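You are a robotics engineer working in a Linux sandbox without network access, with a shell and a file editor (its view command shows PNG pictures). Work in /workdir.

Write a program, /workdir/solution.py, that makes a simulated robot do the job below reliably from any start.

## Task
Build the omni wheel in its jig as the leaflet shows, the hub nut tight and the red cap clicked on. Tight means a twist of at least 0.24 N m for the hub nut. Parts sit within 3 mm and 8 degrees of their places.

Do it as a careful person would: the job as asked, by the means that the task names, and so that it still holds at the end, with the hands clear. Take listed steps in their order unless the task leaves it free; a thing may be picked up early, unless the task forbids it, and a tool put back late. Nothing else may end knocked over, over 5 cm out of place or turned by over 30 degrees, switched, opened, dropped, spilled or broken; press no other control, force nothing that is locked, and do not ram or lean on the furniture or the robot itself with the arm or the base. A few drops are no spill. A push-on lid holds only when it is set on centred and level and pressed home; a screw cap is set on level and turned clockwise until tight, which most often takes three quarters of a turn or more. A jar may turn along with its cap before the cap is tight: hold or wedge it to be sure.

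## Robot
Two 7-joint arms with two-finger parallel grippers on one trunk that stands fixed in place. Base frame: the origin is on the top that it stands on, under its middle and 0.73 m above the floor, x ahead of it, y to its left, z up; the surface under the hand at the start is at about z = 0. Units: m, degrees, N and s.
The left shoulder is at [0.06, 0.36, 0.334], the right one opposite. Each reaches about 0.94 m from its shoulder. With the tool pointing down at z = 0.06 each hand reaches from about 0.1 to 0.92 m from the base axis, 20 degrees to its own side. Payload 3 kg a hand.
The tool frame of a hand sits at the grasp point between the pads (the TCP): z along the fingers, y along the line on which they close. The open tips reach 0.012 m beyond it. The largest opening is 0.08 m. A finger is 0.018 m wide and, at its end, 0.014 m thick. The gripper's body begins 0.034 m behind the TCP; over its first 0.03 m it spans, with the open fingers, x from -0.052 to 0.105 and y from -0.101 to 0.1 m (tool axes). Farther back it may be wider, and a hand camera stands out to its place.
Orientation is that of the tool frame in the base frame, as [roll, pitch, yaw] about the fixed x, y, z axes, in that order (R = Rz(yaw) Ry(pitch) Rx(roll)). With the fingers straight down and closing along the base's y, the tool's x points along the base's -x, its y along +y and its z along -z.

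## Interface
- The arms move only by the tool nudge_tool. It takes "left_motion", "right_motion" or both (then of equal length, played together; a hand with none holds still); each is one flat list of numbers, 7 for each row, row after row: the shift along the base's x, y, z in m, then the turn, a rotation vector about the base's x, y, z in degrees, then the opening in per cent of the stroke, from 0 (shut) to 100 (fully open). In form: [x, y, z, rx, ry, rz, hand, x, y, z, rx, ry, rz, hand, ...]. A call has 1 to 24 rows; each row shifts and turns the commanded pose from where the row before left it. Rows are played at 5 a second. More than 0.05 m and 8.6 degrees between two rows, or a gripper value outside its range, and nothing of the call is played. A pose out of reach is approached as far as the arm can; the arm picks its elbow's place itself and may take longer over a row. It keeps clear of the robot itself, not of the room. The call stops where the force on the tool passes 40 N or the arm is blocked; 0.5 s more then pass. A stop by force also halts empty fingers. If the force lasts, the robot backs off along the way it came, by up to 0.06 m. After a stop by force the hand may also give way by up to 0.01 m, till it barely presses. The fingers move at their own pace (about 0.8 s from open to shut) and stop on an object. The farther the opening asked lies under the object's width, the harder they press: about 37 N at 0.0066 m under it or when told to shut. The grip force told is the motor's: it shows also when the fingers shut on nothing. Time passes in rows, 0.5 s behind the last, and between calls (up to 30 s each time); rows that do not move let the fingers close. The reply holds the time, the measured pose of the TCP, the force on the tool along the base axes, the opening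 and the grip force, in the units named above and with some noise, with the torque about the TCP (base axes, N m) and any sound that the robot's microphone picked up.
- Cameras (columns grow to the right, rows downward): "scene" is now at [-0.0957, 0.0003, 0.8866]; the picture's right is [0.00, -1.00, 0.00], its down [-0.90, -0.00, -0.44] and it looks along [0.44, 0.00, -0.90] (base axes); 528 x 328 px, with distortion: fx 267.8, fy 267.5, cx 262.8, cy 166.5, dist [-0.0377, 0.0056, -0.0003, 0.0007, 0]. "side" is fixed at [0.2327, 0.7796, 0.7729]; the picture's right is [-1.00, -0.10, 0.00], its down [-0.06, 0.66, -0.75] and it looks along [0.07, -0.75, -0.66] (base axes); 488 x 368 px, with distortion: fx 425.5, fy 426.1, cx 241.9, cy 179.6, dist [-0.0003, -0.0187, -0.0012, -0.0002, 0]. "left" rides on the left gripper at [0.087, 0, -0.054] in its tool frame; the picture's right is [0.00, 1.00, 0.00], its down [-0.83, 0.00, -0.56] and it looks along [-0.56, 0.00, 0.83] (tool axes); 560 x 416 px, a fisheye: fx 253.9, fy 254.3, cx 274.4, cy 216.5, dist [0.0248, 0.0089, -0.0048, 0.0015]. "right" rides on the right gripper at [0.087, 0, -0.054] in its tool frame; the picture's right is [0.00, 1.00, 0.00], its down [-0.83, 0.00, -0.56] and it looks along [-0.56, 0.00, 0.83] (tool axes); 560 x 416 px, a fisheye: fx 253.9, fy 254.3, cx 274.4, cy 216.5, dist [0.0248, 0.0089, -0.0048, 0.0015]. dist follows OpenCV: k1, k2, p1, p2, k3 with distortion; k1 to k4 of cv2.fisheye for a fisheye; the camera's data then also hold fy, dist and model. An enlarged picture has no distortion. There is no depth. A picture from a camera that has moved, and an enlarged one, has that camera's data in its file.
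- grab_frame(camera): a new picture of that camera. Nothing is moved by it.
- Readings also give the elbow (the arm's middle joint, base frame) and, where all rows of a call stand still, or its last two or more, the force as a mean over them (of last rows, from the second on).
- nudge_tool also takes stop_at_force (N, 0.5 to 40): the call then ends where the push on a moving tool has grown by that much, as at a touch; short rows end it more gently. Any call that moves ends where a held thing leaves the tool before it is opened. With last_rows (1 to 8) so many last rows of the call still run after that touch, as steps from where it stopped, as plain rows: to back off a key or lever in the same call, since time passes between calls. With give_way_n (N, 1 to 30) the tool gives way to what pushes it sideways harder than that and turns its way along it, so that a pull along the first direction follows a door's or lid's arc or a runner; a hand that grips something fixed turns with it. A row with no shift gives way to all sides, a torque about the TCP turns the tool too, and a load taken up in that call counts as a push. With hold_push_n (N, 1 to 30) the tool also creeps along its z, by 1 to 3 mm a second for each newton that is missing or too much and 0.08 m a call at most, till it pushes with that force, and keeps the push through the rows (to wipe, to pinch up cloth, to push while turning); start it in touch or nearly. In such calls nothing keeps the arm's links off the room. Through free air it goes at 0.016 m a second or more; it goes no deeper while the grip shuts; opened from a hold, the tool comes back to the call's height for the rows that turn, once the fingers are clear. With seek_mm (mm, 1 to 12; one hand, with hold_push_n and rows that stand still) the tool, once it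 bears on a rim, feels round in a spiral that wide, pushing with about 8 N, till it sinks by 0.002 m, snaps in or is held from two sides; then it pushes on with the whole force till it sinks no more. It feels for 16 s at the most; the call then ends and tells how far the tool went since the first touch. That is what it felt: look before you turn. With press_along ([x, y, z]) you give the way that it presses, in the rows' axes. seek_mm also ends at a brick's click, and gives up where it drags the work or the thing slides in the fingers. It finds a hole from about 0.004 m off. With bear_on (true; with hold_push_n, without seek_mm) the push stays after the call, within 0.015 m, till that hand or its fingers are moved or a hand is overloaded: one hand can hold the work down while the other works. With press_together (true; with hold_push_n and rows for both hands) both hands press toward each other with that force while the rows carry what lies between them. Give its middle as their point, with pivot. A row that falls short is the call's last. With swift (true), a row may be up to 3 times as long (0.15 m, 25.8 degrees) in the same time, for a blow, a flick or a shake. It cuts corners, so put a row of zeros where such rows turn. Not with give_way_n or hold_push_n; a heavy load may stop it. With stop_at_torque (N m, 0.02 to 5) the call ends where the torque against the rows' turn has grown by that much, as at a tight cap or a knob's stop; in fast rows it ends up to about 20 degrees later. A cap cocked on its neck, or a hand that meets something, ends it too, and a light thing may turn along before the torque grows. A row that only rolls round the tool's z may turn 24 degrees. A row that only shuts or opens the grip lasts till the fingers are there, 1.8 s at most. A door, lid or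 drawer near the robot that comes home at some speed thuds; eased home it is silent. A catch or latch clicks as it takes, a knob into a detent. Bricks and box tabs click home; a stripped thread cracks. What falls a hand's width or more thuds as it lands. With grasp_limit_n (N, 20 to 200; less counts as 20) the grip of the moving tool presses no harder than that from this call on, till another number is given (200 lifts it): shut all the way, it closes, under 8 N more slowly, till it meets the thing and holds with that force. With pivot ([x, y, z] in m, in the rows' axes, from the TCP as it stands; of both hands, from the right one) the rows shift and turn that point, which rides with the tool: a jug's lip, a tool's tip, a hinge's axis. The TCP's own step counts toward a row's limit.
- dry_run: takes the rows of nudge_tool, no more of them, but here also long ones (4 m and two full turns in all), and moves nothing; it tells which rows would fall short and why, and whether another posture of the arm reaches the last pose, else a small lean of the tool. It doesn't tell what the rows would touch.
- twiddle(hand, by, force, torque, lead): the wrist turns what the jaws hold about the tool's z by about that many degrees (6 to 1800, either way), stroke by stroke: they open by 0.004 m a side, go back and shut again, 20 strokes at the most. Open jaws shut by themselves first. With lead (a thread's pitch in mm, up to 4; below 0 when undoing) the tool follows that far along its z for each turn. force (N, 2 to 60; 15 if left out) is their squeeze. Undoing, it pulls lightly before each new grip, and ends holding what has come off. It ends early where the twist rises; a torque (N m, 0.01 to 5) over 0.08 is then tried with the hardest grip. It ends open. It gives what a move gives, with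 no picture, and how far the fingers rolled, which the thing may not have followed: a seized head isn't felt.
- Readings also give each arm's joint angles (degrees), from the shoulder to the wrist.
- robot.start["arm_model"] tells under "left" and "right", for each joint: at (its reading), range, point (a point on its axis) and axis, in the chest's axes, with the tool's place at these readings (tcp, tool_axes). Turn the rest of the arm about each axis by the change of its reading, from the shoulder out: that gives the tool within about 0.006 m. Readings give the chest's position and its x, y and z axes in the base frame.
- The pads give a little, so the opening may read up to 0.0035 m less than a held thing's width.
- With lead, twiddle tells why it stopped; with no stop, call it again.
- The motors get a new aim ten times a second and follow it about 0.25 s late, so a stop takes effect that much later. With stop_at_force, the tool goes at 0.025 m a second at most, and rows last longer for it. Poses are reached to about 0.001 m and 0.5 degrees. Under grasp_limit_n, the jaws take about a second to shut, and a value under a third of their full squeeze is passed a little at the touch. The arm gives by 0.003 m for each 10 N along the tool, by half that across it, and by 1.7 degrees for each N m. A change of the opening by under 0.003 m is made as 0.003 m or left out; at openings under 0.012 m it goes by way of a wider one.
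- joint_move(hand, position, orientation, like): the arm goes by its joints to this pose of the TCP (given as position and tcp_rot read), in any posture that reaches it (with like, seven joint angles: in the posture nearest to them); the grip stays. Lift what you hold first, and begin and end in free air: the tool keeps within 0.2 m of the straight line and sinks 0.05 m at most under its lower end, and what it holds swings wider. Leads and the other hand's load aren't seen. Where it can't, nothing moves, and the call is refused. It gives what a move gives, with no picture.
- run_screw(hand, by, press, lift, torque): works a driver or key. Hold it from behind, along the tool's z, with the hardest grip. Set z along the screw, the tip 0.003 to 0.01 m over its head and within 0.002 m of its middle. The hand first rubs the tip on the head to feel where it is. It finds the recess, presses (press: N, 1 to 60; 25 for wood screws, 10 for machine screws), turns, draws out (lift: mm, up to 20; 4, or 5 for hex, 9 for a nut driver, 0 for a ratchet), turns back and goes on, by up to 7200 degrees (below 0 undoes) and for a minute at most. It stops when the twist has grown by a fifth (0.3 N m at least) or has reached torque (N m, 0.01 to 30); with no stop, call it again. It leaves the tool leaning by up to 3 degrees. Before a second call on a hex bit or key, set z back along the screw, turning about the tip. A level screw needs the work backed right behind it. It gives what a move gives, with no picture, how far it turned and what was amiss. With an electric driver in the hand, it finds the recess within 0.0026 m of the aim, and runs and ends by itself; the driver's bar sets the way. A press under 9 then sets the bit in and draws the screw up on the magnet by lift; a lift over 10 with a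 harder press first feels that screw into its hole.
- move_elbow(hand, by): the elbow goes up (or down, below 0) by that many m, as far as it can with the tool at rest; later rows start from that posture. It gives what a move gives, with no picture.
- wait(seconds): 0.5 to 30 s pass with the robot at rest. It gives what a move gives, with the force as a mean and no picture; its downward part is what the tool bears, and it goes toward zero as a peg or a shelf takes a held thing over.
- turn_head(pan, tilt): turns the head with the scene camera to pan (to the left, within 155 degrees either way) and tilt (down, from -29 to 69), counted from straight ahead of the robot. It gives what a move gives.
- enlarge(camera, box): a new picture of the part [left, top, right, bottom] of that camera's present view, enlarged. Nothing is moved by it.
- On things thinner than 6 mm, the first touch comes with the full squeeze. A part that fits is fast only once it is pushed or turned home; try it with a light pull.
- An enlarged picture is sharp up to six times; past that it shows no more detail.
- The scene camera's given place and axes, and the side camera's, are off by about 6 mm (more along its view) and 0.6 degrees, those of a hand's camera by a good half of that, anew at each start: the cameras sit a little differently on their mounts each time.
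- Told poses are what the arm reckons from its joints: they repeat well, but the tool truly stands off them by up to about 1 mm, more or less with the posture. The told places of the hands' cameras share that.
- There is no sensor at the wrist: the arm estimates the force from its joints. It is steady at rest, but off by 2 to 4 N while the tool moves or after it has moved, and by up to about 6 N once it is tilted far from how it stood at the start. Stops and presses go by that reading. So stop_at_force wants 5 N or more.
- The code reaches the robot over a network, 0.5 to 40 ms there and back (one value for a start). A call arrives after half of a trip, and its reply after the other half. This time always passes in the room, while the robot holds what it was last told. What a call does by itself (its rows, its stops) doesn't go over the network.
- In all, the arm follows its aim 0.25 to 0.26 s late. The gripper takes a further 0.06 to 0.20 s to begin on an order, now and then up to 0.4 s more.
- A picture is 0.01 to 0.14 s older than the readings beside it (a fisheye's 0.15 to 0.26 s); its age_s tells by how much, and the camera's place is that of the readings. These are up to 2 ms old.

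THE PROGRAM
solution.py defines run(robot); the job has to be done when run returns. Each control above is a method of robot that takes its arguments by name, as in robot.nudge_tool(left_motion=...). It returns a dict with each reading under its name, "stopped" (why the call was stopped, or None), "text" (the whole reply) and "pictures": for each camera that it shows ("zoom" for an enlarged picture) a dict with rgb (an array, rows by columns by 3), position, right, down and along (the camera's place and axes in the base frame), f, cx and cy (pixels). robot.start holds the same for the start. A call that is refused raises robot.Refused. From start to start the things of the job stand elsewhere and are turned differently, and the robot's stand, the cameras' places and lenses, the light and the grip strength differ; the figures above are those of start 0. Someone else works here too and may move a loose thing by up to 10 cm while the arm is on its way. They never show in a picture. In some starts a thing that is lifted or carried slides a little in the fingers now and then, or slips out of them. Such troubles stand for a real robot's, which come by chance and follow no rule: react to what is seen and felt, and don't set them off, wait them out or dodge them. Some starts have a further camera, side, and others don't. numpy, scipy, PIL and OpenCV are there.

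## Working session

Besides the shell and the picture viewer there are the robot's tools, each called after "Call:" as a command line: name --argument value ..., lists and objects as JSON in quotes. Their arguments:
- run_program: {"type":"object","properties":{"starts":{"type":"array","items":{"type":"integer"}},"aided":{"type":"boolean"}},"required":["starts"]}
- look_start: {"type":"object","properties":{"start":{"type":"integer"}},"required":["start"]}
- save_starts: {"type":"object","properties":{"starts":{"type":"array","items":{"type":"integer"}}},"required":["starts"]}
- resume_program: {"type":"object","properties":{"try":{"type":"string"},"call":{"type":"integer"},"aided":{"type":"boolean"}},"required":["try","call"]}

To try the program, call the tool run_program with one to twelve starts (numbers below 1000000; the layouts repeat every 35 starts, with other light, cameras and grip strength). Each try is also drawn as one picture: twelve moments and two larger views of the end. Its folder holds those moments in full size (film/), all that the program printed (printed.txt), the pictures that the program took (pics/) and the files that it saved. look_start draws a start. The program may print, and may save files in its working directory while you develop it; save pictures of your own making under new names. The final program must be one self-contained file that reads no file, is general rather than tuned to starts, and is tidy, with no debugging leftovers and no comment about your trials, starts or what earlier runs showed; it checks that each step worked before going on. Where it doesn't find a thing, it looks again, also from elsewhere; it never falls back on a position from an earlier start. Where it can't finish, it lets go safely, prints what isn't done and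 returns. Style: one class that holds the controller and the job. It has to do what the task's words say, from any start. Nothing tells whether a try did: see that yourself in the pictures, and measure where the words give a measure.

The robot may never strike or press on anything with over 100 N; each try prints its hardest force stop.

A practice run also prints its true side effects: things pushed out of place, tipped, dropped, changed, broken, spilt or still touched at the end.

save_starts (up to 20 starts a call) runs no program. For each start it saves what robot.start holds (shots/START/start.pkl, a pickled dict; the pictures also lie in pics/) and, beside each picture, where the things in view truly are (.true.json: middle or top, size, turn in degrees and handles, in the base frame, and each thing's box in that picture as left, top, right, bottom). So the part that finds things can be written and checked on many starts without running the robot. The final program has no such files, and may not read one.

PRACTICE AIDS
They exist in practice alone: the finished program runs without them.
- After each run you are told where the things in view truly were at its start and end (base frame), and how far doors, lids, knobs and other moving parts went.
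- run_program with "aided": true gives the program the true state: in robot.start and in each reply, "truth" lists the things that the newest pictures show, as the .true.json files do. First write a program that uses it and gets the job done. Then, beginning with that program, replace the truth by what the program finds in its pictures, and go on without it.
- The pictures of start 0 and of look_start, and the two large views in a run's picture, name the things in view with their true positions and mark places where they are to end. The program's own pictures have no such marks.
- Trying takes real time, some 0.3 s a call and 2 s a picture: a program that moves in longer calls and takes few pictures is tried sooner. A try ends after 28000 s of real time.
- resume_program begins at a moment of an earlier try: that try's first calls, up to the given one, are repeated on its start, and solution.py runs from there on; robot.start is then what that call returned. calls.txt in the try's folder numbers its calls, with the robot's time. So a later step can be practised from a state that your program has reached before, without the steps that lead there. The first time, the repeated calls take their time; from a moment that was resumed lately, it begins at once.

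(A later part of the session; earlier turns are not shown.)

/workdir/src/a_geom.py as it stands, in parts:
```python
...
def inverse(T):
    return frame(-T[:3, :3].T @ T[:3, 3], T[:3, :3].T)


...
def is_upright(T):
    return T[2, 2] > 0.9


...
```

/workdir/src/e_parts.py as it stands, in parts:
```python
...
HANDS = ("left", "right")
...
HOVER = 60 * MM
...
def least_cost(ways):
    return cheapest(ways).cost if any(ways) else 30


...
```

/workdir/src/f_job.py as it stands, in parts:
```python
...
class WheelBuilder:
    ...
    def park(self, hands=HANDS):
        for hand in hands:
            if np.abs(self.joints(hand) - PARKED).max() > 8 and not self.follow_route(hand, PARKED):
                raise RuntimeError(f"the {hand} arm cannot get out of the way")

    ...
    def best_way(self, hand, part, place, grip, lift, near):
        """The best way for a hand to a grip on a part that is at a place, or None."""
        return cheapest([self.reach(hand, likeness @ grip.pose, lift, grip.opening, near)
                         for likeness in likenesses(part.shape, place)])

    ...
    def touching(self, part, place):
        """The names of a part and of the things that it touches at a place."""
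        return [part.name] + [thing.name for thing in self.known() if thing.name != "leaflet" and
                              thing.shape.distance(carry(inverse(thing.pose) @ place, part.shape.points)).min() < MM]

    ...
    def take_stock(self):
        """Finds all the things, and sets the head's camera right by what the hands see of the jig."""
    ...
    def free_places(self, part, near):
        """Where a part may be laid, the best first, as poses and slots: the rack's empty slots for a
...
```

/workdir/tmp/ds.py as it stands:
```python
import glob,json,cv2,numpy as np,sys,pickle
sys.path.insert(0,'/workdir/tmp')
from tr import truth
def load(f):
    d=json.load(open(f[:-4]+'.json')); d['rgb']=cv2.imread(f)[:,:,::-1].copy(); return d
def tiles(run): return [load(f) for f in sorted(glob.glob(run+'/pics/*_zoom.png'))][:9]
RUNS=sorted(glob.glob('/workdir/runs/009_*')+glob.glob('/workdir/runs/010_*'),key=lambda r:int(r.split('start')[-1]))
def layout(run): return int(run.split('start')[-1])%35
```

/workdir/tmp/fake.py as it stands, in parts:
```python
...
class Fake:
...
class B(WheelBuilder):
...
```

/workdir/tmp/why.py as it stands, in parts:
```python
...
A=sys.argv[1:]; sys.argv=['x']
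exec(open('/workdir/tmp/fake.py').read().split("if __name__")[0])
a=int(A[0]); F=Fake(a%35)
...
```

```bash
cd /workdir && cat src/e_parts.py src/d_arm.py; cat src/a_geom.py
```

```text
# ------------------------------------------------------------------ the parts and how to hold them

HANDS = ("left", "right")
STROKE = 80 * MM
HOVER = 60 * MM
RACK_SHIFT = 40 * MM
TABLE_LOW, TABLE_HIGH = np.array([-0.06, -0.62]), np.array([0.85, 0.7])
TABLE_GRID = list(itertools.product((0.2, 0.45, 0.7), (0, -0.25, 0.25, -0.5, 0.5)))
LEANS = (0, -20, 20, 32, 45, 56, 64)
TIGHT, TIGHT_ENOUGH = 0.45, 0.33  # N m: the twist to give the nut, and the least to make do with
METAL = ["grey", "black"]
NO_BELIEF = 0.3
ROLLERS = [f"roller {k + 1}" for k in range(8)]
SLOTS = [pose(x * MM, y * MM, 19.8 * MM) for y in (-38, 38) for x in (-78, -26, 26, 78)]


def make_grip(tips, width, opening, turn=0, lean=0, out=0):
    """A way to hold a part, with the fingertips at a height on it: the tool's pose in the
    part's frame, and the fingers' gap on the part and round it."""
    height = tips + 12 * np.cos(lean * DEG) + 9 * abs(np.sin(lean * DEG))
    return Record(pose=pose(yaw=turn) @ pose(out * MM, 0, height * MM) @ DOWN @ pose(pitch=lean),
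                  width=width * MM, opening=opening * MM, cost=abs(lean) / 20)


def make_thing(name, shape, colours=(), least=0.55, **more):
    """Something on the table. Belief is the score of the sighting that its pose comes from; under
    least it is only a guess. Misses are places where it was looked for in vain. Rests are the
    ways in which it may lie, the proper one first."""
    return Record(name=name, shape=shape, colours=colours, least=least, belief=NO_BELIEF, misses=[], pose=None,
                  slot=None, rests=[pose()], fixed=False, astray=False, **more)


def make_part(name, shape, colours, grips, movers, tops, hover, entry, let_go=0.0, leeway=2.4, least=0.58, righters=()):
    """A part of the wheel. The grips are those to fit it with; the movers only fetch it from a tight
    corner, and the righters stand it up; the tops are points to press it down by. Over its seat it is
    checked at the height hover, may first touch at entry, and is freed at let_go; once in, it may
    seem off by the leeway."""
    return make_thing(name, shape, colours, least, grips=grips, movers=[*movers, *righters], righters=righters,
                      tops=np.array(tops) * MM, hover=hover * MM, entry=entry * MM, let_go=let_go * MM,
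                      leeway=spread(leeway, leeway, leeway, 5, 5, 5))


def make_plate(colour, kind, height):
    """A carrier or a cover whose seat is at this height on the hub. The palm has to stay over the stud."""
    thick, tips, width, opening, least = (10.5, 11.5, 32, 52, 0.72) if kind == "cover" else (15.5, 3, 58, 74, 0.66)
    return make_part(f"{colour} {kind}", plate_shape(45 * (colour == "yellow"), kind == "cover"), [colour],
                     [make_grip(tips, width, opening)],
                     [make_grip(2, 41, 60, turn=45, lean=lean, out=48.8) for lean in LEANS],
                     list(itertools.product((-32, 32), (-32, 32), [thick])),
                     hover=137 - height, entry=80 - height, let_go=max(0.0, 49.5 - tips - height), least=least)


def make_things():
    """All the things by name, in the order in which they are best told apart."""
    things = [make_thing("leaflet", leaflet_shape(), least=0.45), make_thing("jig", jig_shape()),
              make_thing("rack", rack_shape(), movers=[make_grip(8, 36, 48, out=x) for x in (-52, 0, 52)]),
              make_plate("blue", "cover", 25.5), make_plate("yellow", "cover", 61.5),
              make_plate("blue", "carrier", 10), make_plate("yellow", "carrier", 46),
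              make_part("cap", cap_shape(), ["red"], [make_grip(3, 26, 46)],
                        [make_grip(2 + max(lean - 45, 0) / 3, 26, 44, lean=lean) for lean in LEANS],
                        [(0, 0, 14)], hover=40, entry=8),
              make_part("hub", hub_shape(), METAL, [make_grip(54, 16, 44, lean=lean) for lean in (0, -20, 20, 35)],
                        [make_grip(50, 16, 40, lean=-35)]
                        + [make_grip(35, 16, 40, lean=lean, out=4 * np.sign(lean)) for lean in (-130, -98, 98, 125)],
                        [(0, 0, 92.4)], hover=35, entry=8, leeway=4.0,
                        righters=[make_grip(48, 16, 40, lean=50, out=6), make_grip(40, 16, 40, lean=-75, out=-5)]),
              make_part("nut", nut_shape(), METAL, [make_grip(2, 35, 56)],
                        [make_grip(2, 35, 52, lean=lean) for lean in LEANS]
                        + [make_grip(14, 16, 34, lean=lean) for lean in LEANS[-2:]], [(0, 0, 21)], hover=50, entry=10)]
    for name, slot in zip(ROLLERS, SLOTS):
        things.append(make_part(name, roller_shape(), ["black"], [make_grip(3.5, 38.6, 48, lean=lean) for lean in LEANS],
                                [make_grip(-6, 24, 36, turn=90, lean=lean) for lean in LEANS],
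                                [(0, 0, 12)], hover=80, entry=12))
        things[-1].slot, things[-1].rests = slot, [pose(z=12 * MM)]
    things = {thing.name: thing for thing in things}
    things["hub"].rests.append(pose(x=-0.04, z=19.2 * MM, pitch=98.1))
    return things


def make_steps():
    """The leaflet's steps in order: the parts that may serve, the thing that takes them, and their seat on it."""
    steps = [("hub", ["hub"], "jig", pose(z=8 * MM))]
    for colour, turn, height in (("blue", 0, 10), ("yellow", 45, 46)):
        carrier, cover = colour + " carrier", colour + " cover"
        steps.append((carrier, [carrier], "hub", pose(z=height * MM, yaw=turn)))
        steps += [(f"roller {k + 1} of the {carrier}", ROLLERS, carrier, pose(yaw=90 * k) @ pose(42 * MM, 0, 12.5 * MM))
                  for k in range(4)]
        steps.append((cover, [cover], carrier, pose(z=15.5 * MM)))
    steps += [("nut", ["nut"], "hub", pose(z=82 * MM)), ("cap", ["cap"], "nut", pose(z=13 * MM))]
    return [Record(title=title, parts=parts, base=base, seat=seat) for title, parts, base, seat in steps]


def likenesses(shape, place):
    """The poses in which a shape fills the same room."""
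    return [place @ pose(yaw=yaw) for yaw in range(0, 360, shape.period or 15)]


def nearest_likeness(shape, place, other):
    if not shape.period:
        return place @ pose(yaw=yaw_of(inverse(place) @ other))
    return min(likenesses(shape, place), key=lambda T: np.linalg.norm(twist_between(T, other)[3:]))


def cheapest(ways):
    return min(filter(None, ways), key=lambda way: way.cost, default=None)


def least_cost(ways):
    return cheapest(ways).cost if any(ways) else 30


def is_within(A, B, limits):
    return (np.abs(twist_between(A, B)) <= limits).all()
# ------------------------------------------------------------------ the arms

MIRROR = {"left": np.array([1, -1, 1.0]), "right": np.ones(3)}
SHOULDER = np.array([0.06, -0.36, 0.334])
UPPER_ARM = np.array([0.0825, 0, 0.316])
FOREARM = np.array([-0.0825, 0, 0.384])
WRIST = np.array([-0.088, 0, 0.207])
LOWEST = np.array([-164, -99, -164, 6, -164, -33, -209.0])
HIGHEST = np.array([164, 99, 164, 174, 164, 179, 119.0])
PARKED = np.array([0, -45, 0, 125, 0, 100, 0.0])
DOWN = pose(pitch=180)

# Balls that fill each link, as x, y, z and radius from the joint before it.
UPPER_BALLS = np.array([(0, -0.07, 0, 0.06), (0, 0, 0, 0.06), (0, 0.07, 0, 0.06),
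                        (0, 0, 0.07, 0.058), (0, 0, 0.14, 0.058), (0, 0, 0.21, 0.058)])
FOREARM_BALLS = np.array([(0, -0.055, 0, 0.058), (0, 0, 0, 0.058), (0, 0.055, 0, 0.058),
                          (-0.0825, 0, 0.08, 0.058), (-0.0825, 0, 0.14, 0.058), (-0.0825, 0, 0.2, 0.06),
                          (-0.0825, 0, 0.27, 0.065), (-0.0825, 0, 0.33, 0.065)])
WRIST_BALLS = np.array([(0, -0.07, 0, 0.05), (0, 0, 0, 0.052), (0, 0.07, 0, 0.05),
                        (-0.088, 0, -0.035, 0.046), (-0.088, 0, 0.02, 0.048), (-0.088, 0, 0.075, 0.048)])
RADII = np.concatenate([UPPER_BALLS, FOREARM_BALLS, WRIST_BALLS])[:, 3]
UPPER, OUTER, FAR = slice(0, 6), slice(6, None), slice(13, None)


def forward(hand, joints):
    """The tool's poses and the centres of the arm's balls for postures."""
    q, mirror = np.moveaxis(np.asarray(joints, float), -1, 0), MIRROR[hand]
    lifted = spin(2, q[0]) @ spin(1, q[1])
    upper = lifted @ spin(2, q[2])
    fore = upper @ spin(1, q[3])
    last = fore @ spin(2, q[4]) @ spin(1, q[5])
    elbow = SHOULDER + upper @ UPPER_ARM
    wrist = elbow + fore @ FOREARM
    tool = np.zeros(q[0].shape + (4, 4))
    tool[..., :3, :3] = last @ spin(2, q[6]) * mirror * mirror[:, None]
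    tool[..., :3, 3], tool[..., 3, 3] = (wrist + last @ WRIST) * mirror, 1
    balls = [origin[..., None, :] + local[:, :3] @ np.swapaxes(axes, -1, -2) for origin, axes, local in
             ((SHOULDER, lifted, UPPER_BALLS), (elbow, fore, FOREARM_BALLS), (wrist, last, WRIST_BALLS))]
    return tool, np.concatenate(balls, -2) * mirror


def solve_arm(hand, tool, q7):
    """The four postures that reach a pose for each angle of the last joint (NaN where there is none)."""
    mirror = MIRROR[hand]
    last = tool[:3, :3] * mirror * mirror[:, None] @ spin(2, -q7)
    reach = tool[:3, 3] * mirror - last @ WRIST - SHOULDER
    a, b = np.linalg.norm(UPPER_ARM), np.linalg.norm(FOREARM)
    bend = np.arctan2(UPPER_ARM[0], UPPER_ARM[2]) - np.arctan2(FOREARM[0], FOREARM[2])
    found = []
    with np.errstate(invalid="ignore"):
        q4 = np.degrees(np.arccos(((reach**2).sum(1) - a * a - b * b) / (2 * a * b)) + bend)
        in_fore, in_last = UPPER_ARM @ spin(1, q4) + FOREARM, np.einsum("nji,nj->ni", last, reach)
        for flip in (1, -1):
            x = flip * np.sqrt(in_fore[:, 0] ** 2 - in_last[:, 1] ** 2)
            q5 = np.degrees(np.arctan2(-in_last[:, 1] / in_fore[:, 0], x / in_fore[:, 0]))
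            q6 = (np.degrees(np.arctan2(x, in_fore[:, 2]) - np.arctan2(in_last[:, 0], in_last[:, 2])) + 90) % 360 - 90
            upper = last @ spin(1, -q6) @ spin(2, -q5) @ spin(1, -q4)
            for lean in (1, -1):
                q1 = np.degrees(np.arctan2(lean * upper[:, 1, 2], lean * upper[:, 0, 2]))
                q2 = lean * np.degrees(np.arccos(upper[:, 2, 2]))
                q3 = np.degrees(np.arctan2(lean * upper[:, 2, 1], -lean * upper[:, 2, 0]))
                found.append(np.stack([q1, q2, q3, q4, q5, q6, q7], 1))
    return np.array(found)


def postures(hand, tool):
    """The postures within the joints' ranges that reach a pose, among them those with the elbow upright."""
    pitch = 3.0
    q7 = np.arange(LOWEST[6], HIGHEST[6], pitch)
    swept = solve_arm(hand, tool, q7)
    aside = np.sin(swept[::2, :, 1] * DEG) * np.sin(swept[::2, :, 2] * DEG)
    flip, k = np.nonzero(aside[:, :-1] * aside[:, 1:] < 0)
    upright = solve_arm(hand, tool, q7[k] + pitch * aside[flip, k] / (aside[flip, k] - aside[flip, k + 1]))
    found = np.concatenate([swept, upright], 1).reshape(-1, 7)
    return found[((found > LOWEST) & (found < HIGHEST)).all(1)]


def hand_balls():
    """Balls that fill the hand and its camera, in the tool's frame."""
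    palm = [(0, y, z, r) for z, r, half in ((-54, 21, 80), (-78, 26, 74)) for y in np.linspace(-half, half, 9)]
    box = [(-40, y, z, 13) for y in (-11, 11) for z in (-55, -72)]
    camera = [(x, y, z, 11) for x, z in ((80, -46), (95, -56), (93, -76), (76, -66)) for y in (-6, 6)]
    strut = [(60, 0, -88, 12), (40, 0, -105, 14)]
    return np.array(palm + box + camera + strut) * MM


def finger_balls(gap):
    finger = ((-3, 7, 5, 7), (3, 7, 5, 7), (0, 8, -5, 9), (0, 12, -16, 11), (0, 15, -27, 12))
    return np.array([(x, side * (gap / 2 / MM + y), z, r) for side in (1, -1) for x, y, z, r in finger]) * MM


def from_segment(points, a, b):
    a, b = np.array(a), np.array(b)
    share = np.clip((points - a) @ (b - a) / ((b - a) @ (b - a)), 0, 1)
    return np.linalg.norm(points - a - share[..., None] * (b - a), axis=-1)


def from_trunk(points):
    """The distance from the robot's fixed parts: the arms' feet and columns, and the mast."""
    x, y, z = points[..., 0], np.abs(points[..., 1]), points[..., 2]
    return np.min([outside(np.hypot(x - np.clip(x, -0.05, 0.063), y - 0.354) - 0.1, z - 0.15),
                   outside(np.hypot(x - 0.06, y - 0.36) - 0.069, z - 0.334),
                   outside(np.hypot(x, y) - 0.052, z - 0.06),
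                   outside(np.abs(x + 0.02) - 0.09, y - 0.03, np.abs(z - 0.1) - 0.025),
                   from_segment(points, (0, 0, 0.1), (-0.1, 0, 0.9)) - 0.022], 0)


def between_balls(centres, radii, other_centres, other_radii):
    gaps = np.linalg.norm(centres[..., :, None, :] - other_centres[..., None, :, :], axis=-1)
    return (gaps - radii[:, None] - other_radii).min((-1, -2))


def awkwardness(joints):
    """How poor postures are: near a joint's end, the elbow swung aside, or the wrist turned over."""
    room = np.minimum(joints - LOWEST, HIGHEST - joints)
    return ((np.maximum(0, 1 - room / [25, 15, 25, 9, 12, 12, 25]) ** 2).sum(-1) * 6
            + (joints[..., 2] / 50) ** 2 + np.abs(joints[..., 4]) / 60 + (joints[..., 0] / 110) ** 4)
"""Builds the omni wheel of the leaflet in its jig.

Lengths are in metres and angles in degrees, except that shapes are drawn in millimetres.
A pose is a 4 x 4 matrix; a twist is a shift and a rotation vector (in radians) in one array.
"""
import itertools
from contextlib import suppress
from types import SimpleNamespace as Record

import cv2
import numpy as np
from scipy.optimize import least_squares
from scipy.sparse.csgraph import dijkstra
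from scipy.spatial.transform import Rotation

MM = 0.001
DEG = np.pi / 180


# ------------------------------------------------------------------ poses

def spin(axis, degrees):
    """Rotation matrices about the x (0), y (1) or z (2) axis."""
    angle = np.radians(np.asarray(degrees, float))
    i, j = (axis + 1) % 3, (axis + 2) % 3
    out = np.zeros(angle.shape + (3, 3))
    out[..., axis, axis] = 1
    out[..., i, i] = out[..., j, j] = np.cos(angle)
    out[..., j, i] = np.sin(angle)
    out[..., i, j] = -np.sin(angle)
    return out


def pose(x=0.0, y=0.0, z=0.0, yaw=0.0, pitch=0.0, roll=0.0):
    return frame((x, y, z), spin(2, yaw) @ spin(1, pitch) @ spin(0, roll))


def frame(origin, axes):
    out = np.eye(4)
    out[:3, :3], out[:3, 3] = axes, origin
    return out


def inverse(T):
    return frame(-T[:3, :3].T @ T[:3, 3], T[:3, :3].T)


def carry(T, points):
    return np.asarray(points) @ T[:3, :3].T + T[:3, 3]


def twisted(T, twist):
    """The pose T after a twist in its own axes."""
    return T @ frame(twist[:3], Rotation.from_rotvec(twist[3:]).as_matrix())


def twist_between(A, B):
    step = inverse(A) @ B
    return np.r_[step[:3, 3], Rotation.from_matrix(step[:3, :3]).as_rotvec()]


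def raised(T, height):
    return pose(z=height) @ T


def yaw_of(T):
    return np.degrees(np.arctan2(T[1, 0], T[0, 0]))


def is_upright(T):
    return T[2, 2] > 0.9


def apart(A, B):
    """The distance between two poses as seen from above."""
    return np.hypot(*(A[:2, 3] - B[:2, 3]))


def spread(x=0.0, y=0.0, z=0.0, roll=0.0, pitch=0.0, yaw=0.0):
    """A size for each part of a twist, from millimetres and degrees."""
    return np.array([x * MM, y * MM, z * MM, roll * DEG, pitch * DEG, yaw * DEG])


def table_spread(place, across, up, tilt, turn):
    """A spread in the axes of a thing that stands or lies at a place, from sizes in the table's axes."""
    is_up = np.abs(place[2, :3]) > 0.7
    return spread(*np.where(is_up, up, across), *np.where(is_up, turn, tilt))


def unit(vectors):
    return vectors / (np.linalg.norm(vectors, axis=-1, keepdims=True) + 1e-12)
```

```bash
cd /workdir && ls tmp | head -80; cat tmp/fake.py; for s in 105 107 109 131 133 136 137; do echo == $s; grep -A12 "TEST DROP" runs/027_start$s/log.txt | cut -c1-170; done
```

```text
a.png
all.sh
b.png
c.png
cal.pkl
cal.py
cap.py
d.png
d1.py
d2.py
disc.py
drop.json
ds.py
e1.py
e2.py
e3.py
f0.txt
f1.txt
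f_job_016.py
fake.py
g.py
geo1.py
geo2.py
geo3.py
geo4.py
geo5.py
geo6.py
h1.py
h2.py
h3.py
h4.py
h5.py
home.pkl
home.py
hue.py
lay.py
layouts.pkl
lk.py
m.jpg
m0.png
m1.png
m2.png
ml.py
mm.py
mont.py
mount.pkl
new2d.py
o.txt
rf.py
s1.py
s2.py
s3.py
slides.py
solution_021.py
sub.py
sum.sh
sv.py
t1.py
tr.py
tw.py
v.pkl
v1.py
v2.py
why.py
"""kinematic fake: python3 tmp/fake.py layouts... [move=N]"""
import sys,pickle,time,glob,os,copy
os.chdir('/workdir')
for f in sorted(glob.glob('/workdir/src/[a-z]_*.py')): exec(open(f).read())
LAY=pickle.load(open('tmp/layouts.pkl','rb'))
LAY[22].setdefault('nut',pose(.13,-.49))
os.makedirs('/tmp/fk',exist_ok=True); os.chdir('/tmp/fk')
class Fake:
    class Refused(Exception): pass
    def __init__(s,lay):
        s.start=pickle.load(open(f'/workdir/shots/{lay}/start.pkl','rb')); s.q={h:np.array(s.start[h+'_joint angles']) for h in HANDS}; s.g={h:.08 for h in HANDS}; s.t=0
        s.T=make_things(); s.P=dict(LAY[lay]); s.held={h:None for h in HANDS}; s.notes=[]
        for n in ROLLERS: s.P[n]=s.P['rack']@s.T[n].slot
        s.start={**s.start,**s.reply()}
    def reply(s,**k):
        d=dict(time=s.t,stopped=None,text='every row is in reach')
        for h in HANDS:
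            T=forward(h,s.q[h])[0]
            if s.held[h] and s.held[h][0]=='rack':
                for n in ROLLERS:
                    if s.P[n][2,3]<.022: s.P[n]=T@s.held[h][1]@inverse(s.P['rack'])@s.P[n]
            if s.held[h]: s.P[s.held[h][0]]=T@s.held[h][1]
            d.update({h+'_position':T[:3,3],h+'_tcp_rot':Rotation.from_matrix(T[:3,:3]).as_euler('xyz',degrees=True),h+'_joint angles':s.q[h],h+'_finger_gap':s.g[h],h+'_gripper_force':0.,h+'_force':[0,0,0.],h+'_ft_torque':[0,0,0.]})
        d.update(k); return d
    def wait(s,seconds): s.t+=seconds; return s.reply()
    def turn_head(s,**k): return s.reply()
    def grab_frame(s,**k): return s.reply()
    def dry_run(s,**k): return s.reply()
    def joint_move(s,hand,position,orientation,like): s.t+=1+np.abs(s.q[hand]-like).max()/60; s.q[hand]=np.array(like); return s.reply()
    def nudge_tool(s,left_motion=None,right_motion=None,**k):
        h='left' if left_motion else 'right'; R=np.reshape(left_motion or right_motion,(-1,7)); T=forward(h,s.q[h])[0]
        for r in R:
            T=frame(T[:3,3]+r[:3],Rotation.from_rotvec(r[3:6],degrees=True).as_matrix()@T[:3,:3]); s.t+=.2
            if np.abs(r[:6]).max()>1e-6:
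                C=np.concatenate([postures(h,T),solve_arm(h,T,s.q[h][6]+np.linspace(-3,3,13)).reshape(-1,7)]); C=C[((C>LOWEST)&(C<HIGHEST)).all(1)]
                c=np.abs(C-s.q[h]).max(1) if len(C) else np.array([999])
                if c.min()>25: s.notes.append('jump%d@%s'%(c.min(),T[:3,3].round(2)))
                if len(C): s.q[h]=C[c.argmin()]
        s.t+=.5; o=R[-1,6]*.0008
        if s.held[h] and o>s.g[h]:
            n=s.held[h][0]; s.held[h]=None; s.P[n]=raised(s.P[n],-s.fall(n))
        if not s.held[h]:
            s.g[h]=o
            if o==0:
                for n,t in s.T.items():
                    for g in getattr(t,'grips',[])+getattr(t,'movers',[]):
                        if any(is_within(L@g.pose,T,spread(3,3,3,4,4,16 if not t.shape.period else 4)) for L in likenesses(t.shape,s.P[n])):
                            s.held[h]=(n,inverse(T)@s.P[n]); s.g[h]=g.width-.001
        return s.reply()
    def fall(s,n): return getattr(s.T[n],'let_go',0) if s.P[n][2,3]>.02 else 0
def solve_mount(S,g): return np.zeros(6),g,4
class B(WheelBuilder):
    def dump(s,k): pass
    def log(s,*w):
        if w[0] in('pick','set down','FAILED','fit'): s.ev.append(w)
        if w[0]=='FAILED': print(w,file=sys.stderr)
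        if VERB: WheelBuilder.log(s,*w)
    def measure(s,hand,thing,prior,span,sigma):
        box=box_round(s.view(hand),carry(prior,thing.shape.points),4*MM+span[:3].max())
        if box is None: raise RuntimeError('not facing '+thing.name)
        p=nearest_likeness(thing.shape,s.robot.P[thing.name],prior); ok=apart(p,prior)<span[:3].max()*1.5+.002
        return Record(pose=p if ok else prior,score=.8 if ok else .1,cover=1,information=None,picture=Record(tool=s.tool(hand),camera=pose()))
    def survey(s,wanted):
        s.park()
        for n in wanted: s.put(s.things[n],s.robot.P[n]); s.things[n].belief=1
        return []
    def screw_on(s,hand,goal): s.glide(hand,goal); s.let_go(hand); s.twist=1
    def see_home(s,hand,part,seat,c): part.pose=seat; return True
    def press_on(s,hand,goal): s.glide(hand,goal); s.let_go(hand); return True
    def set_down(s,hand): return WheelBuilder.set_down(s,hand)
def shove(F,rng):
    n=rng.choice([n for n in F.P if n not in ROLLERS+['jig','leaflet','rack']])
    for k in range(200):
        a=rng.uniform(0,360); p=pose(*(rng.uniform(.05,.1)*spin(2,a)[:2,0]))@F.P[n]; pts=carry(p,F.T[n].shape.points)
        if from_trunk(pts).min()>-.01 and p[0,3]>0 and all(F.T[m].shape.distance(carry(inverse(q),pts)).min()>.008 for m,q in F.P.items() if m!=n):
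            F.P[n]=p; return f'{n}->{p[:2,3].round(2)}'
VERB='v' in sys.argv
if __name__=='__main__':
  for a in sys.argv[1:]:
    if not a.isdigit(): continue
    t0=time.process_time(); F=Fake(int(a)%35); mv=''
    if int(a)>=35: rng=np.random.default_rng(int(a)); mv=[shove(F,rng) for k in range(3)]
    b=B(F); b.ev=[]
    import io,contextlib
    with contextlib.redirect_stdout(io.StringIO()) as o: b.build()
    print(a,'%.0fs cpu%.0f'%(F.t,time.process_time()-t0),o.getvalue()[:75].strip(),mv,[(e[0][0],e[1],e[2][0] if e[0]!='set down' else '',round(float(e[-1]),1)) for e in b.ev if e[0]=='set down' or e[0]!='FAILED' and e[-1]>3.5],F.notes,flush=True)
== 105
 107.8 TEST DROP hub
 107.8 LOST hub (283.2 -353.6 135.6 | 180.0 27.1 122.3)
 107.8 pick hub left (299.3 -379.0 66.0 | -180.0 0.0 122.3) [72.1 57 -0 60.4 0 62.5 14.4] 1.18
 113.3    see hub (300.1 -380.2 -0.5 | 0.1 0.1 -57.9) off [1.4 0 -0.5 0.1 0.1 -0.2] score 0.76 cover 1.00
 118.5    see hub (299.7 -380.3 0.1 | 0.0 0.1 -58.0) off [-0.1 -0.4 0.6 -0 0 -0.1] score 0.79 cover 1.00
 119.8    gap 15.90 34.80
 122.2 fit hub left (330.0 -0.2 74.0 | -180.0 0.0 -179.7) [53.1 9 -0 147.1 0 24 53.5] 0.53
 128.0    see hub (329.7 -0.5 43.4 | 0.3 -0.4 0.4) off [0 -0.3 0.5 0.2 -0.3 0.3] score 0.78 cover 1.00
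 128.0    see jig (329.8 -0.3 0.4 | -0.0 0.0 0.1) off [-0.2 -0.1 0.4 -0 0 -0.3] score 0.78 cover 0.84
 133.0      stopped: stopped in row 7 (left hand): touch
 133.0    peck 0 height -0.14 err [-0.2 -0.4] [0.2 -0.3 0.7]
 136.0    see hub (330.1 -0.3 8.0 | 0.2 -0.3 -0.1) off [0.4 -0 -0.4 0.2 -0.3 -0.2] score 0.66 cover 0.93
 137.3 dump 1
== 107
 117.3 TEST DROP hub
 117.3 LOST hub (741.3 -75.3 135.9 | 179.7 -27.0 15.3)
 117.3 pick hub right (770.3 -67.7 66.0 | 180.0 0.0 15.3) [22.4 54.5 -0 65 0 60.5 -172.9] 0.93
 117.3      via right (769.3 -71.3 160.0 | 178.2 -13.7 14.7)
 122.8    see hub (771.0 -67.9 -1.1 | -0.3 -0.3 -165.4) off [-0.7 0.3 -1.1 -0.3 -0.3 -0.7] score 0.69 cover 1.00
 128.2    see hub (771.0 -68.1 -1.0 | -0.3 -0.3 -165.5) off [0.1 0.2 0.1 0 -0 -0.1] score 0.58 cover 1.00
 130.2    gap 15.80 26.00
 132.6 fit hub right (350.0 -20.2 74.0 | 180.0 0.0 -0.1) [49.5 8.5 -0 147.7 0 23.8 -130.4] 0.53
 138.5    see hub (351.6 -20.7 45.2 | -0.2 -0.5 -179.9) off [-1.7 0.2 2 0 -0.4 -0.1] score 0.70 cover 1.00
 138.5    see jig (350.3 -20.1 0.5 | 0.0 0.0 -0.1) off [0.3 0.1 0.5 0 0 0] score 0.81 cover 0.84
 143.3      stopped: stopped in row 7 (right hand): touch
 143.3    peck 0 height 0.72 err [0.2 0] [0 1 2.3]
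 146.6    see hub (351.0 -20.4 9.1 | -0.1 -0.0 -180.0) off [-0.7 0.3 0.6 -0.1 -0 0.1] score 0.67 cover 0.93
== 109
 116.0 TEST DROP hub
 116.0 LOST hub (131.1 -244.0 154.6 | -180.0 -22.3 -103.9)
 116.0 pick hub left (134.7 -229.3 68.4 | 180.0 20.0 76.1) [60.1 23.2 21.5 130.6 0.8 9.5 -26] 2.69
 124.3    see hub (133.3 -229.0 0.5 | 0.1 1.1 76.6) off [-0.1 1.4 0.5 0.1 1.1 0.5] score 0.79 cover 1.00
 129.5    see hub (133.1 -229.4 -0.0 | -0.1 -1.1 -103.8) off [0.5 -0.1 -0.6 -0.1 0 -0.4] score 0.71 cover 1.00
 131.3    gap 15.80 38.10
 133.9 fit hub left (280.4 -150.0 76.4 | 180.0 20.0 90.1) [38.9 22 25.6 137.7 0.6 4.5 -29] 0.33
 136.4    see hub (279.2 -149.9 42.4 | -0.5 0.8 -89.9) off [0.7 -1.2 -0.9 -0.3 0.7 -0] score 0.70 cover 0.90
 136.4    see jig (279.2 -150.5 0.1 | -0.1 0.1 0.3) off [-1.2 -0.4 0.1 -0.1 0.1 0.2] score 0.78 cover 0.87
 140.4      stopped: stopped in row 4 (left hand): touch
 140.4    peck 0 height 6.91 err [-0.1 0] [-0.9 -0.3 -1.5]
 141.4    see hub (279.1 -150.8 15.2 | -0.0 -0.2 -89.2) off [0.4 -0 0.2 0.1 -0.1 0.3] score 0.68 cover 0.90
 144.5      stopped: stopped in row 4 (left hand): touch
== 131
  98.7 TEST DROP hub
  98.7 LOST hub (573.8 -137.2 135.7 | 180.0 -26.9 107.0)
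  98.7 pick hub right (565.1 -108.6 66.0 | -180.0 0.0 -163.0) [26.5 20.7 0 124.4 -0 34.9 9.5] 1.34
  98.7      via right (573.2 -136.8 300.0 | -179.9 -27.0 107.0)
 105.2    see hub (565.1 -107.1 -0.3 | -0.3 0.2 -72.8) off [-1.5 0.5 -0.3 -0.3 0.2 0.2] score 0.69 cover 1.00
 110.3    see hub (565.2 -106.9 -0.0 | 0.2 0.3 17.2) off [0.1 0.2 0.2 0 -0 -0] score 0.75 cover 1.00
 111.5    gap 15.60 45.00
 114.0 fit hub right (329.3 99.6 74.0 | -180.0 0.0 -90.2) [59.6 18.9 0 130.9 -0 30.2 -30.2] 0.27
 114.0      via right (565.2 -107.5 220.0 | 179.7 -0.1 -163.0)
 118.0    see hub (329.7 99.7 43.5 | 0.3 -0.4 89.6) off [-0.3 -0.4 0.4 0.3 -0.5 -0.1] score 0.72 cover 0.88
 118.0    see jig (329.6 99.8 -0.1 | -0.0 0.1 -0.2) off [0.3 0.2 -0.1 -0 0.1 -0] score 0.70 cover 0.84
 123.0      stopped: stopped in row 7 (right hand): touch
 123.0    peck 0 height 0.64 err [-0.2 -0.3] [0.5 -1.3 0]
== 133
 120.3 TEST DROP hub
 120.3 LOST hub (449.1 -204.3 135.8 | 179.9 -27.2 -153.9)
 120.3 pick hub right (422.0 -217.5 66.0 | -180.0 0.0 -153.9) [21.5 -1.8 0 158.4 0 23.5 -4.6] 0.84
 125.2    see hub (420.6 -217.8 -0.9 | 0.0 0.4 26.2) off [-1.4 0.3 -0.9 0 0.4 0.1] score 0.73 cover 1.00
 130.4    see hub (420.2 -217.8 -0.4 | 0.1 0.4 26.0) off [-0.4 0.2 0.6 0.1 0 -0.2] score 0.69 cover 1.00
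 131.6    gap 15.70 38.40
 134.1 fit hub right (330.1 100.0 74.0 | -180.0 0.0 -89.9) [59.6 18.9 -0 130.8 0 30.3 -30.5] 0.33
 137.8    see hub (329.7 99.5 44.2 | 0.2 -0.0 90.1) off [-0.8 -0.1 1.7 0.1 -0 0.1] score 0.69 cover 1.00
 137.8    see jig (330.0 100.4 0.1 | 0.0 0.1 0.1) off [-0.1 0.4 0.1 0 0.1 -0] score 0.74 cover 0.84
 142.7      stopped: stopped in row 7 (right hand): touch
 142.7    peck 0 height -0.65 err [0.2 -0.6] [0.7 2 1.4]
 145.7    see hub (329.5 100.2 7.5 | 0.0 -0.5 90.3) off [-0.1 0.5 -0.6 -0 -0.5 0.3] score 0.67 cover 0.93
 146.9 dump 1
== 136
 116.6 TEST DROP hub
 116.6 LOST hub (464.9 113.3 135.9 | -179.9 -27.1 169.7)
 116.6 pick hub right (435.3 118.6 66.0 | -180.0 0.0 -100.3) [51.9 26.5 -0 114.6 0 38.9 -27.8] 1.29
 129.7    see hub (434.9 118.4 1.0 | 0.5 0.1 -10.2) off [-0.4 -0.2 1 0.5 0.1 0.1] score 0.73 cover 1.00
 134.8    see hub (434.7 118.6 0.5 | 0.0 -0.6 80.2) off [0.2 0.2 -0.6 -0 -0 0.4] score 0.74 cover 1.00
 136.1    gap 15.80 25.20
 138.5 fit hub right (451.1 -20.3 74.0 | -180.0 0.0 -90.1) [41 17.1 -0 133.9 0 29 -48.9] 0.16
 140.9    see hub (451.0 -20.1 42.0 | -0.2 0.3 89.9) off [0.3 -0.1 -1.2 0 0.3 0.2] score 0.74 cover 1.00
 140.9    see jig (450.5 -20.0 0.3 | 0.0 -0.0 0.0) off [-0.6 0.3 0.3 0 -0 0.1] score 0.79 cover 0.84
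 145.8      stopped: stopped in row 7 (right hand): touch
 145.8    peck 0 height -0.25 err [0.4 -0.8] [-0.1 1.5 -0.9]
 149.1    see hub (450.9 -20.2 8.3 | 0.1 -0.3 89.9) off [-0.2 -0.4 -0 0.1 -0.2 -0.1] score 0.76 cover 0.92
 150.4 dump 1
== 137
 111.7 TEST DROP hub
 111.7 LOST hub (104.7 -206.8 116.2 | -179.9 5.9 46.1)
 111.7 pick hub left (116.2 -194.7 68.4 | 180.0 20.0 46.1) [37.8 24.2 43 134.2 1.7 16.5 -59] 2.90
 116.1    see hub (117.5 -194.1 0.9 | 0.1 0.1 -134.2) off [-1.4 0.5 0.9 0.1 0.1 -0.2] score 0.72 cover 1.00
 121.3    see hub (117.6 -193.8 0.8 | 0.2 0.1 -134.0) off [-0.3 -0.1 -0.1 0 -0 0.2] score 0.65 cover 1.00
 122.6    gap 15.70 35.30
 125.1 fit hub left (280.5 150.0 76.4 | 180.0 20.0 -0.4) [38 -5.1 1.5 162.4 19.7 40.2 -158] 0.87
 125.1      via left (256.6 -14.5 160.0 | -176.2 9.3 21.4)
 130.2    see hub (280.2 149.4 40.2 | -0.0 5.1 179.1) off [0.3 0.5 -2.8 0.1 5.3 -0.6] score 0.81 cover 0.91
 130.2    see jig (280.0 149.6 0.3 | -0.1 -0.0 -0.3) off [-0.4 -0.4 0.3 -0.1 -0 0.1] score 0.83 cover 0.87
 135.1      stopped: stopped in row 7 (left hand): touch
 135.1    peck 0 height 0.10 err [0 -0.1] [-0.9 0.9 0.1]
 138.4    see hub (278.8 149.1 7.1 | 0.4 0.5 179.2) off [1.2 0.5 -1.2 0.3 0.5 -0.5] score 0.82 cover 0.92
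```

```bash
cd /workdir && cat src/b_shapes.py | sed -n 1,207p
```

```text
# ------------------------------------------------------------------ shapes, in millimetres

def line(a, b, pitch=2.0):
    """Edge samples: rows of a point and the edge's direction there."""
    a, b = np.array(a, float), np.array(b, float)
    count = max(2, int(np.linalg.norm(b - a) / pitch))
    points = a + (np.arange(count)[:, None] + 1) / (count + 1) * (b - a)
    return np.hstack([points, np.tile(unit(b - a), (count, 1))])


def arc(radius, z, pitch=2.0, first=0, last=360, x=0, y=0):
    count = max(8, int(radius * (last - first) * DEG / pitch))
    angle = np.radians(first + (np.arange(count) + 0.5) / count * (last - first))
    c, s = np.cos(angle), np.sin(angle)
    return np.stack([x + radius * c, y + radius * s, z + 0 * c, -s, c, 0 * c], 1)


def moved(edges, T):
    return np.hstack([carry(T, edges[:, :3] * MM) / MM, edges[:, 3:] @ T[:3, :3].T])


def fourfold(*edges):
    return np.vstack([moved(np.vstack(edges), pose(yaw=90 * k)) for k in range(4)])


def square(half, z, pitch=2.0):
    return fourfold(line((half, -half, z), (half, half, z), pitch))


def contour(heights, radii, eye):
    """The two sides of a round body about z, as the eye sees them."""
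    radii = radii + 0 * heights
    slope = np.gradient(radii, heights)
    cosine = (radii + slope * (eye[2] - heights)) / max(np.hypot(eye[0], eye[1]), 1e-6)
    sides = []
    for sign in (1, -1):
        angle = np.arctan2(eye[1], eye[0]) + sign * np.arccos(np.clip(cosine, -1, 1))
        points = np.stack([radii * np.cos(angle), radii * np.sin(angle), heights], 1)
        sides.append(np.hstack([points, unit(np.gradient(points, axis=0))])[np.abs(cosine) < 1])
    return np.vstack(sides)


def outside(*excess):
    """The signed distance from a body, given by how far a point lies beyond each of its bounds."""
    return np.sqrt(sum(np.maximum(e, 0) ** 2 for e in excess)) + np.minimum(np.max(excess, 0), 0)


def block(P, x, y, low, high):
    return outside(np.abs(P[..., 0]) - x, np.abs(P[..., 1]) - y, np.maximum(low - P[..., 2], P[..., 2] - high))


def drum(P, radius, low, high):
    return outside(np.hypot(P[..., 0], P[..., 1]) - radius, np.maximum(low - P[..., 2], P[..., 2] - high))


def make_shape(edges, solid, rounds=(), period=90, front=None):
    """A rigid body: its sharp edges, its signed distance, its round sides (heights, radii, pose),
    the turn about z after which it looks the same (0 for a round one) and the side to see it from."""
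    edges = np.vstack(edges)
    points = edges[:, :3] * MM
    middle = (points.min(0) + points.max(0)) / 2
    return Record(edges=edges, points=points, rounds=rounds, period=period, front=front, middle=middle,
                  radius=np.linalg.norm(points - middle, axis=1).max(),
                  distance=lambda P: solid(P / MM) * MM)


def joined(members, period):
    """One shape made of shapes at poses."""
    inward = [(shape, inverse(place)) for shape, place in members]
    return make_shape([moved(shape.edges, place) for shape, place in members],
                      lambda P: np.min([shape.distance(carry(T, P * MM)) for shape, T in inward], 0) / MM,
                      [(heights, radii, place @ T) for shape, place in members for heights, radii, T in shape.rounds],
                      period)


def hidden_by(shape, points, eye):
    """Which of the points the body hides from the eye."""
    ray, gone = unit(eye - points), np.full(len(points), 0.8 * MM)
    hidden, going = np.zeros(len(points), bool), np.arange(len(points))
    end = np.minimum(np.linalg.norm(eye - points, axis=1), ((shape.middle - points) * ray).sum(1) + shape.radius)
    while len(going):
        gap = shape.distance(points[going] + gone[going, None] * ray[going])
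        hidden[going] = gap < -0.08 * MM
        gone[going] += np.maximum(gap, 0.03 * shape.radius)
        going = going[~hidden[going] & (gone[going] < end[going])]
    return hidden


def outline(shape, eye, most=None):
    """The points and directions of the body's edges that the eye sees."""
    edges = np.vstack([shape.edges] + [moved(contour(heights, radii, carry(inverse(T), eye) / MM), T)
                                       for heights, radii, T in shape.rounds])
    edges = edges[::len(edges) // most + 1] if most else edges
    edges = edges[~hidden_by(shape, edges[:, :3] * MM, eye)]
    return edges[:, :3] * MM, edges[:, 3:]


def jig_shape():
    screws = fourfold(arc(3.8, 16.2, x=59.7, y=59.7))
    return make_shape([square(70, 15, 4), square(70, 0, 8), square(18.7, 15), screws],
                      lambda P: np.maximum(block(P, 70, 70, 0, 15), -block(P, 18.7, 18.7, 8, 20)))


def hub_shape():
    """A square foot, a square post and a threaded stud."""
    edges = [square(17.65, 9.3), square(18, 1), square(7.7, 79.7, 1), arc(4.15, 92.4, 1),
             fourfold(line((7.8, 7.8, 10), (7.8, 7.8, 79)))]
    return make_shape(
        edges, lambda P: np.min([block(P, 17.6, 17.6, 0, 9.3), block(P, 7.65, 7.65, 0, 79.7), drum(P, 4.15, 0, 92.4)], 0),
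        [(np.arange(82, 91.0), 4.9, pose())])


def plate_shape(hole_turn, is_cover):
    """A disc with four bays and a square hole: a carrier has slots for the axles, a cover has a boss."""
    thick, top = (10.5, 20.5) if is_cover else (15.5, 15.5)
    edges = [moved(square(8.33, top, 1.5), pose(yaw=hole_turn))]
    for z, pitch in ((thick, 2.0), (0.1, 4.0)):
        edges.append(fourfold(line((29.05, -20, z), (29.05, 20, z), pitch), arc(53, z, pitch, 23, 67),
                              *[line((29, y, z), (49, y, z), pitch) for y in (-20, 20)]))
    if is_cover:
        edges += [arc(15.9, top), arc(15.9, thick)]
    else:
        for y in (-1, 1):
            edges.append(fourfold(line((39.2, 25.3 * y, top), (44.8, 25.3 * y, top), 1.5),
                                  *[line((x, 20 * y, top), (x, 25.3 * y, top), 1.5) for x in (39.2, 44.8)]))
    hole_axes = spin(2, hole_turn)

    def solid(P):
        far, near = np.abs(P[..., :2]).max(-1), np.abs(P[..., :2]).min(-1)
        body = np.maximum(drum(P, 53, 0, thick), -outside(29 - far, near - 20))
        body = np.minimum(body, drum(P, 15.9, 0, top))
        return np.maximum(body, -block(P @ hole_axes, 8.4, 8.4, -50, 50))

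    return make_shape(edges, solid)


def roller_shape():
    """A barrel on an axle along y; its origin is its middle."""
    lying = pose(roll=-90)
    along = np.linspace(-18, 18, 25)

    def girth(y):
        return 12 - 3.5 * (y / 19.3) ** 2

    def solid(P):
        r, y = np.hypot(P[..., 0], P[..., 2]), np.abs(P[..., 1])
        return np.minimum(outside(r + 0.1 - girth(np.minimum(y, 19.3)), y - 19.2), outside(r - 2.4, y - 24.1))

    ends = [moved(arc(r, sign * y, 1.5), lying) for r, y in ((8.45, 19.2), (2.5, 24.1)) for sign in (1, -1)]
    axle = [(sign * np.arange(20.5, 24), 2.5, lying) for sign in (1, -1)]
    return make_shape(ends, solid, [(along, girth(along), lying)] + axle, period=180)


def nut_shape():
    """A knurled nut with a knob for the cap."""
    return make_shape([arc(17.4, 13), arc(17.7, 0.2), arc(7, 21, 1.5), arc(8, 20, 1.5)],
                      lambda P: np.minimum(drum(P, 17.4, 0, 13), drum(P, 8, 0, 20)),
                      [(np.arange(1, 13.0, 2), 17.8, pose()), (np.arange(14, 20.0, 1.5), 8.0, pose())], period=0)


def cap_shape():
    return make_shape([arc(12.45, 14.1, 1.5), arc(13, 0, 1.5)], lambda P: drum(P, 12.45, 0, 14.1),
                      [(np.arange(1.5, 13.0, 1.5), 13.0, pose())], period=0)


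def rack_shape():
    """The rollers' holder: two pairs of rails along x on a board."""
    rails = [(sign * near, sign * (near + 5)) for near in (13, 58) for sign in (1, -1)]
    edges = [line((-99.5, y, 22), (99.5, y, 22), 5) for rail in rails for y in rail]
    edges += [line((x, a, 22), (x, b, 22), 1.0) for a, b in rails for x in (-99.5, 99.5)]
    edges += [line((x, -58, 3), (x, 58, 3), 2) for x in (-99.5, 99.5)]

    def solid(P):
        folded = np.stack([P[..., 0], np.abs(np.abs(P[..., 1]) - 38) - 22.5, P[..., 2]], -1)
        return np.minimum(block(folded, 99.4, 2.4, 0, 21.9), block(P, 99.4, 65, 0, 2.9))

    return make_shape(edges, solid, period=180)


def leaflet_shape():
    """A board that leans back on its stand and faces -y, with the lines of its print."""
    face = spin(0, 60)

    def on_face(*corners):
        corners = [face @ (x, y, 0) + (0, -96.5, 1) for x, y in corners]
        return [line(a, b, 6) for a, b in zip(corners, corners[1:])]

    edges = on_face((-209, 0), (209, 0), (209, 304), (-209, 304), (-209, 0))
    for x in np.linspace(-200.5, 200.5, 5):
        edges += on_face((x, 10), (x, 274))
    for y in np.linspace(10, 274, 4):
        edges += on_face((-200, y), (200, y))
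    edges += on_face((116, 13), (184, 13), (184, 83), (116, 83), (116, 13))
    edges += on_face((-168, 263), (-106, 242), (-131, 199), (-196, 218), (-168, 263))
    return make_shape(edges, lambda P: np.maximum(block(P, 210, 96.5, 0, 265), (P + (0, 96.5, 0)) @ face[:, 2]),
                      period=360, front=np.array([0, -1, 0]))


def fingers_shape(gap):
    """The two fingers in the tool's frame, as something that blocks the view."""
    half = gap / 2 / MM

    def solid(P):
        y = np.abs(P[..., 1]) - half
        return outside(np.abs(P[..., 0]) - 10, np.maximum(-y, y - 17 + 0.25 * P[..., 2]), np.abs(P[..., 2] + 14) - 26)

    return make_shape([square(half + 25, z, 20) for z in (12, -40)], solid)
```

```bash
cd /workdir && cat tmp/h5.py; cat > tmp/h6.py <<'EOF'
import sys; sys.argv=['x']
exec(open('/workdir/tmp/fake.py').read().replace("if __name__=='__main__':","if 0:"))
F=Fake(12); b=B(F); b.ev=[]
b.take_stock(); b.park()
hub=b.things['hub']; hub.pose=None
for gi,g in enumerate(hub.righters):
  for hand in HANDS:
    b.arms[hand].load=Record(part=hub,grip=g,pose=inverse(g.pose),gap=.016)
    n=0;out=[]
    for place,slot in b.free_places(hub,np.array([.3,.1,0])):
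        if not is_upright(place): continue
        n+=1
        near=b.touching(hub,place)
        w=b.best_way(hand,hub,place,g,HOVER,near)
        if w:
            again=least_cost([b.best_way(o,hub,place,hub.grips[0],HOVER,near) for o in HANDS])
            out.append((n,tuple(place[:2,3].round(2)),round(w.cost,1),round(again,1)))
    print(gi,hand,n,len(out),out[:8],sorted(out,key=lambda o:o[2])[:4])
    b.arms[hand].load=None
EOF
OMP_NUM_THREADS=1 timeout 550 python3 tmp/h6.py
```

```text
exec(open('tmp/ds.py').read())
for f in 'a_geom b_shapes c_vision d_arm'.split(): exec(open(f'src/{f}.py').read())
ims=[]
S=leaflet_shape()
for r in RUNS:
    P=[make_picture(d,told_camera(d)) for d in tiles(r)]
    V=make_plan(P,(-.1,-.75),(1.1,.8),.00125); T=truth(layout(r))
    t=[t for t in T if t['name']=='wheel leaflet']
    im=np.clip(V.lens['rgb'][:,:,::-1]*1.3,0,255).astype(np.uint8).copy()
    F=hunt(V,S,pose(),(-.05,-.65),(.85,.7),3)
    print([(round(f.score,2),f.pose[:2,3].round(3),round(yaw_of(f.pose))) for f in F[:2]],t and (t[0]['centre'],t[0]['yaw']))
    for p in edges_in(V,S,F[0].pose)[0]: cv2.circle(im,tuple(p.astype(int)),2,(0,0,255),-1)
    ims.append(cv2.resize(im,None,fx=.5,fy=.5,interpolation=cv2.INTER_AREA))
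cv2.imwrite('tmp/a.png',np.vstack([np.hstack(ims[:4]),np.hstack(ims[4:8])]))
0 left 100 100 [(1, (np.float64(0.32), np.float64(0.1)), np.float64(0.9), np.float64(0.6)), (2, (np.float64(0.32), np.float64(0.1)), np.float64(0.3), np.float64(0.5)), (3, (np.float64(0.32), np.float64(0.06)), np.float64(0.9), np.float64(0.6)), (4, (np.float64(0.32), np.float64(0.06)), np.float64(0.3), np.float64(0.5)), (5, (np.float64(0.32), np.float64(0.04)), np.float64(0.9), np.float64(0.6)), (6, (np.float64(0.32), np.float64(0.04)), np.float64(0.4), np.float64(0.5)), (7, (np.float64(0.3), np.float64(0.08)), np.float64(0.9), np.float64(0.6)), (8, (np.float64(0.3), np.float64(0.08)), np.float64(0.3), np.float64(0.5))] [(2, (np.float64(0.32), np.float64(0.1)), np.float64(0.3), np.float64(0.5)), (4, (np.float64(0.32), np.float64(0.06)), np.float64(0.3), np.float64(0.5)), (8, (np.float64(0.3), np.float64(0.08)), np.float64(0.3), np.float64(0.5)), (14, (np.float64(0.3), np.float64(0.12)), np.float64(0.3), np.float64(0.6))]
0 right 100 94 [(1, (np.float64(0.32), np.float64(0.1)), np.float64(0.9), np.float64(0.6)), (2, (np.float64(0.32), np.float64(0.1)), np.float64(0.6), np.float64(0.5)), (3, (np.float64(0.32), np.float64(0.06)), np.float64(0.9), np.float64(0.6)), (4, (np.float64(0.32), np.float64(0.06)), np.float64(0.5), np.float64(0.5)), (5, (np.float64(0.32), np.float64(0.04)), np.float64(0.9), np.float64(0.6)), (6, (np.float64(0.32), np.float64(0.04)), np.float64(0.5), np.float64(0.5)), (7, (np.float64(0.3), np.float64(0.08)), np.float64(0.9), np.float64(0.6)), (8, (np.float64(0.3), np.float64(0.08)), np.float64(0.5), np.float64(0.5))] [(28, (np.float64(0.32), np.float64(-0.06)), np.float64(0.3), np.float64(0.5)), (64, (np.float64(0.34), np.float64(-0.06)), np.float64(0.3), np.float64(0.5)), (76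, (np.float64(0.34), np.float64(-0.1)), np.float64(0.3), np.float64(0.5)), (78, (np.float64(0.3), np.float64(-0.08)), np.float64(0.3), np.float64(0.5))]
1 left 100 0 [] []
1 right 100 0 [] []
```

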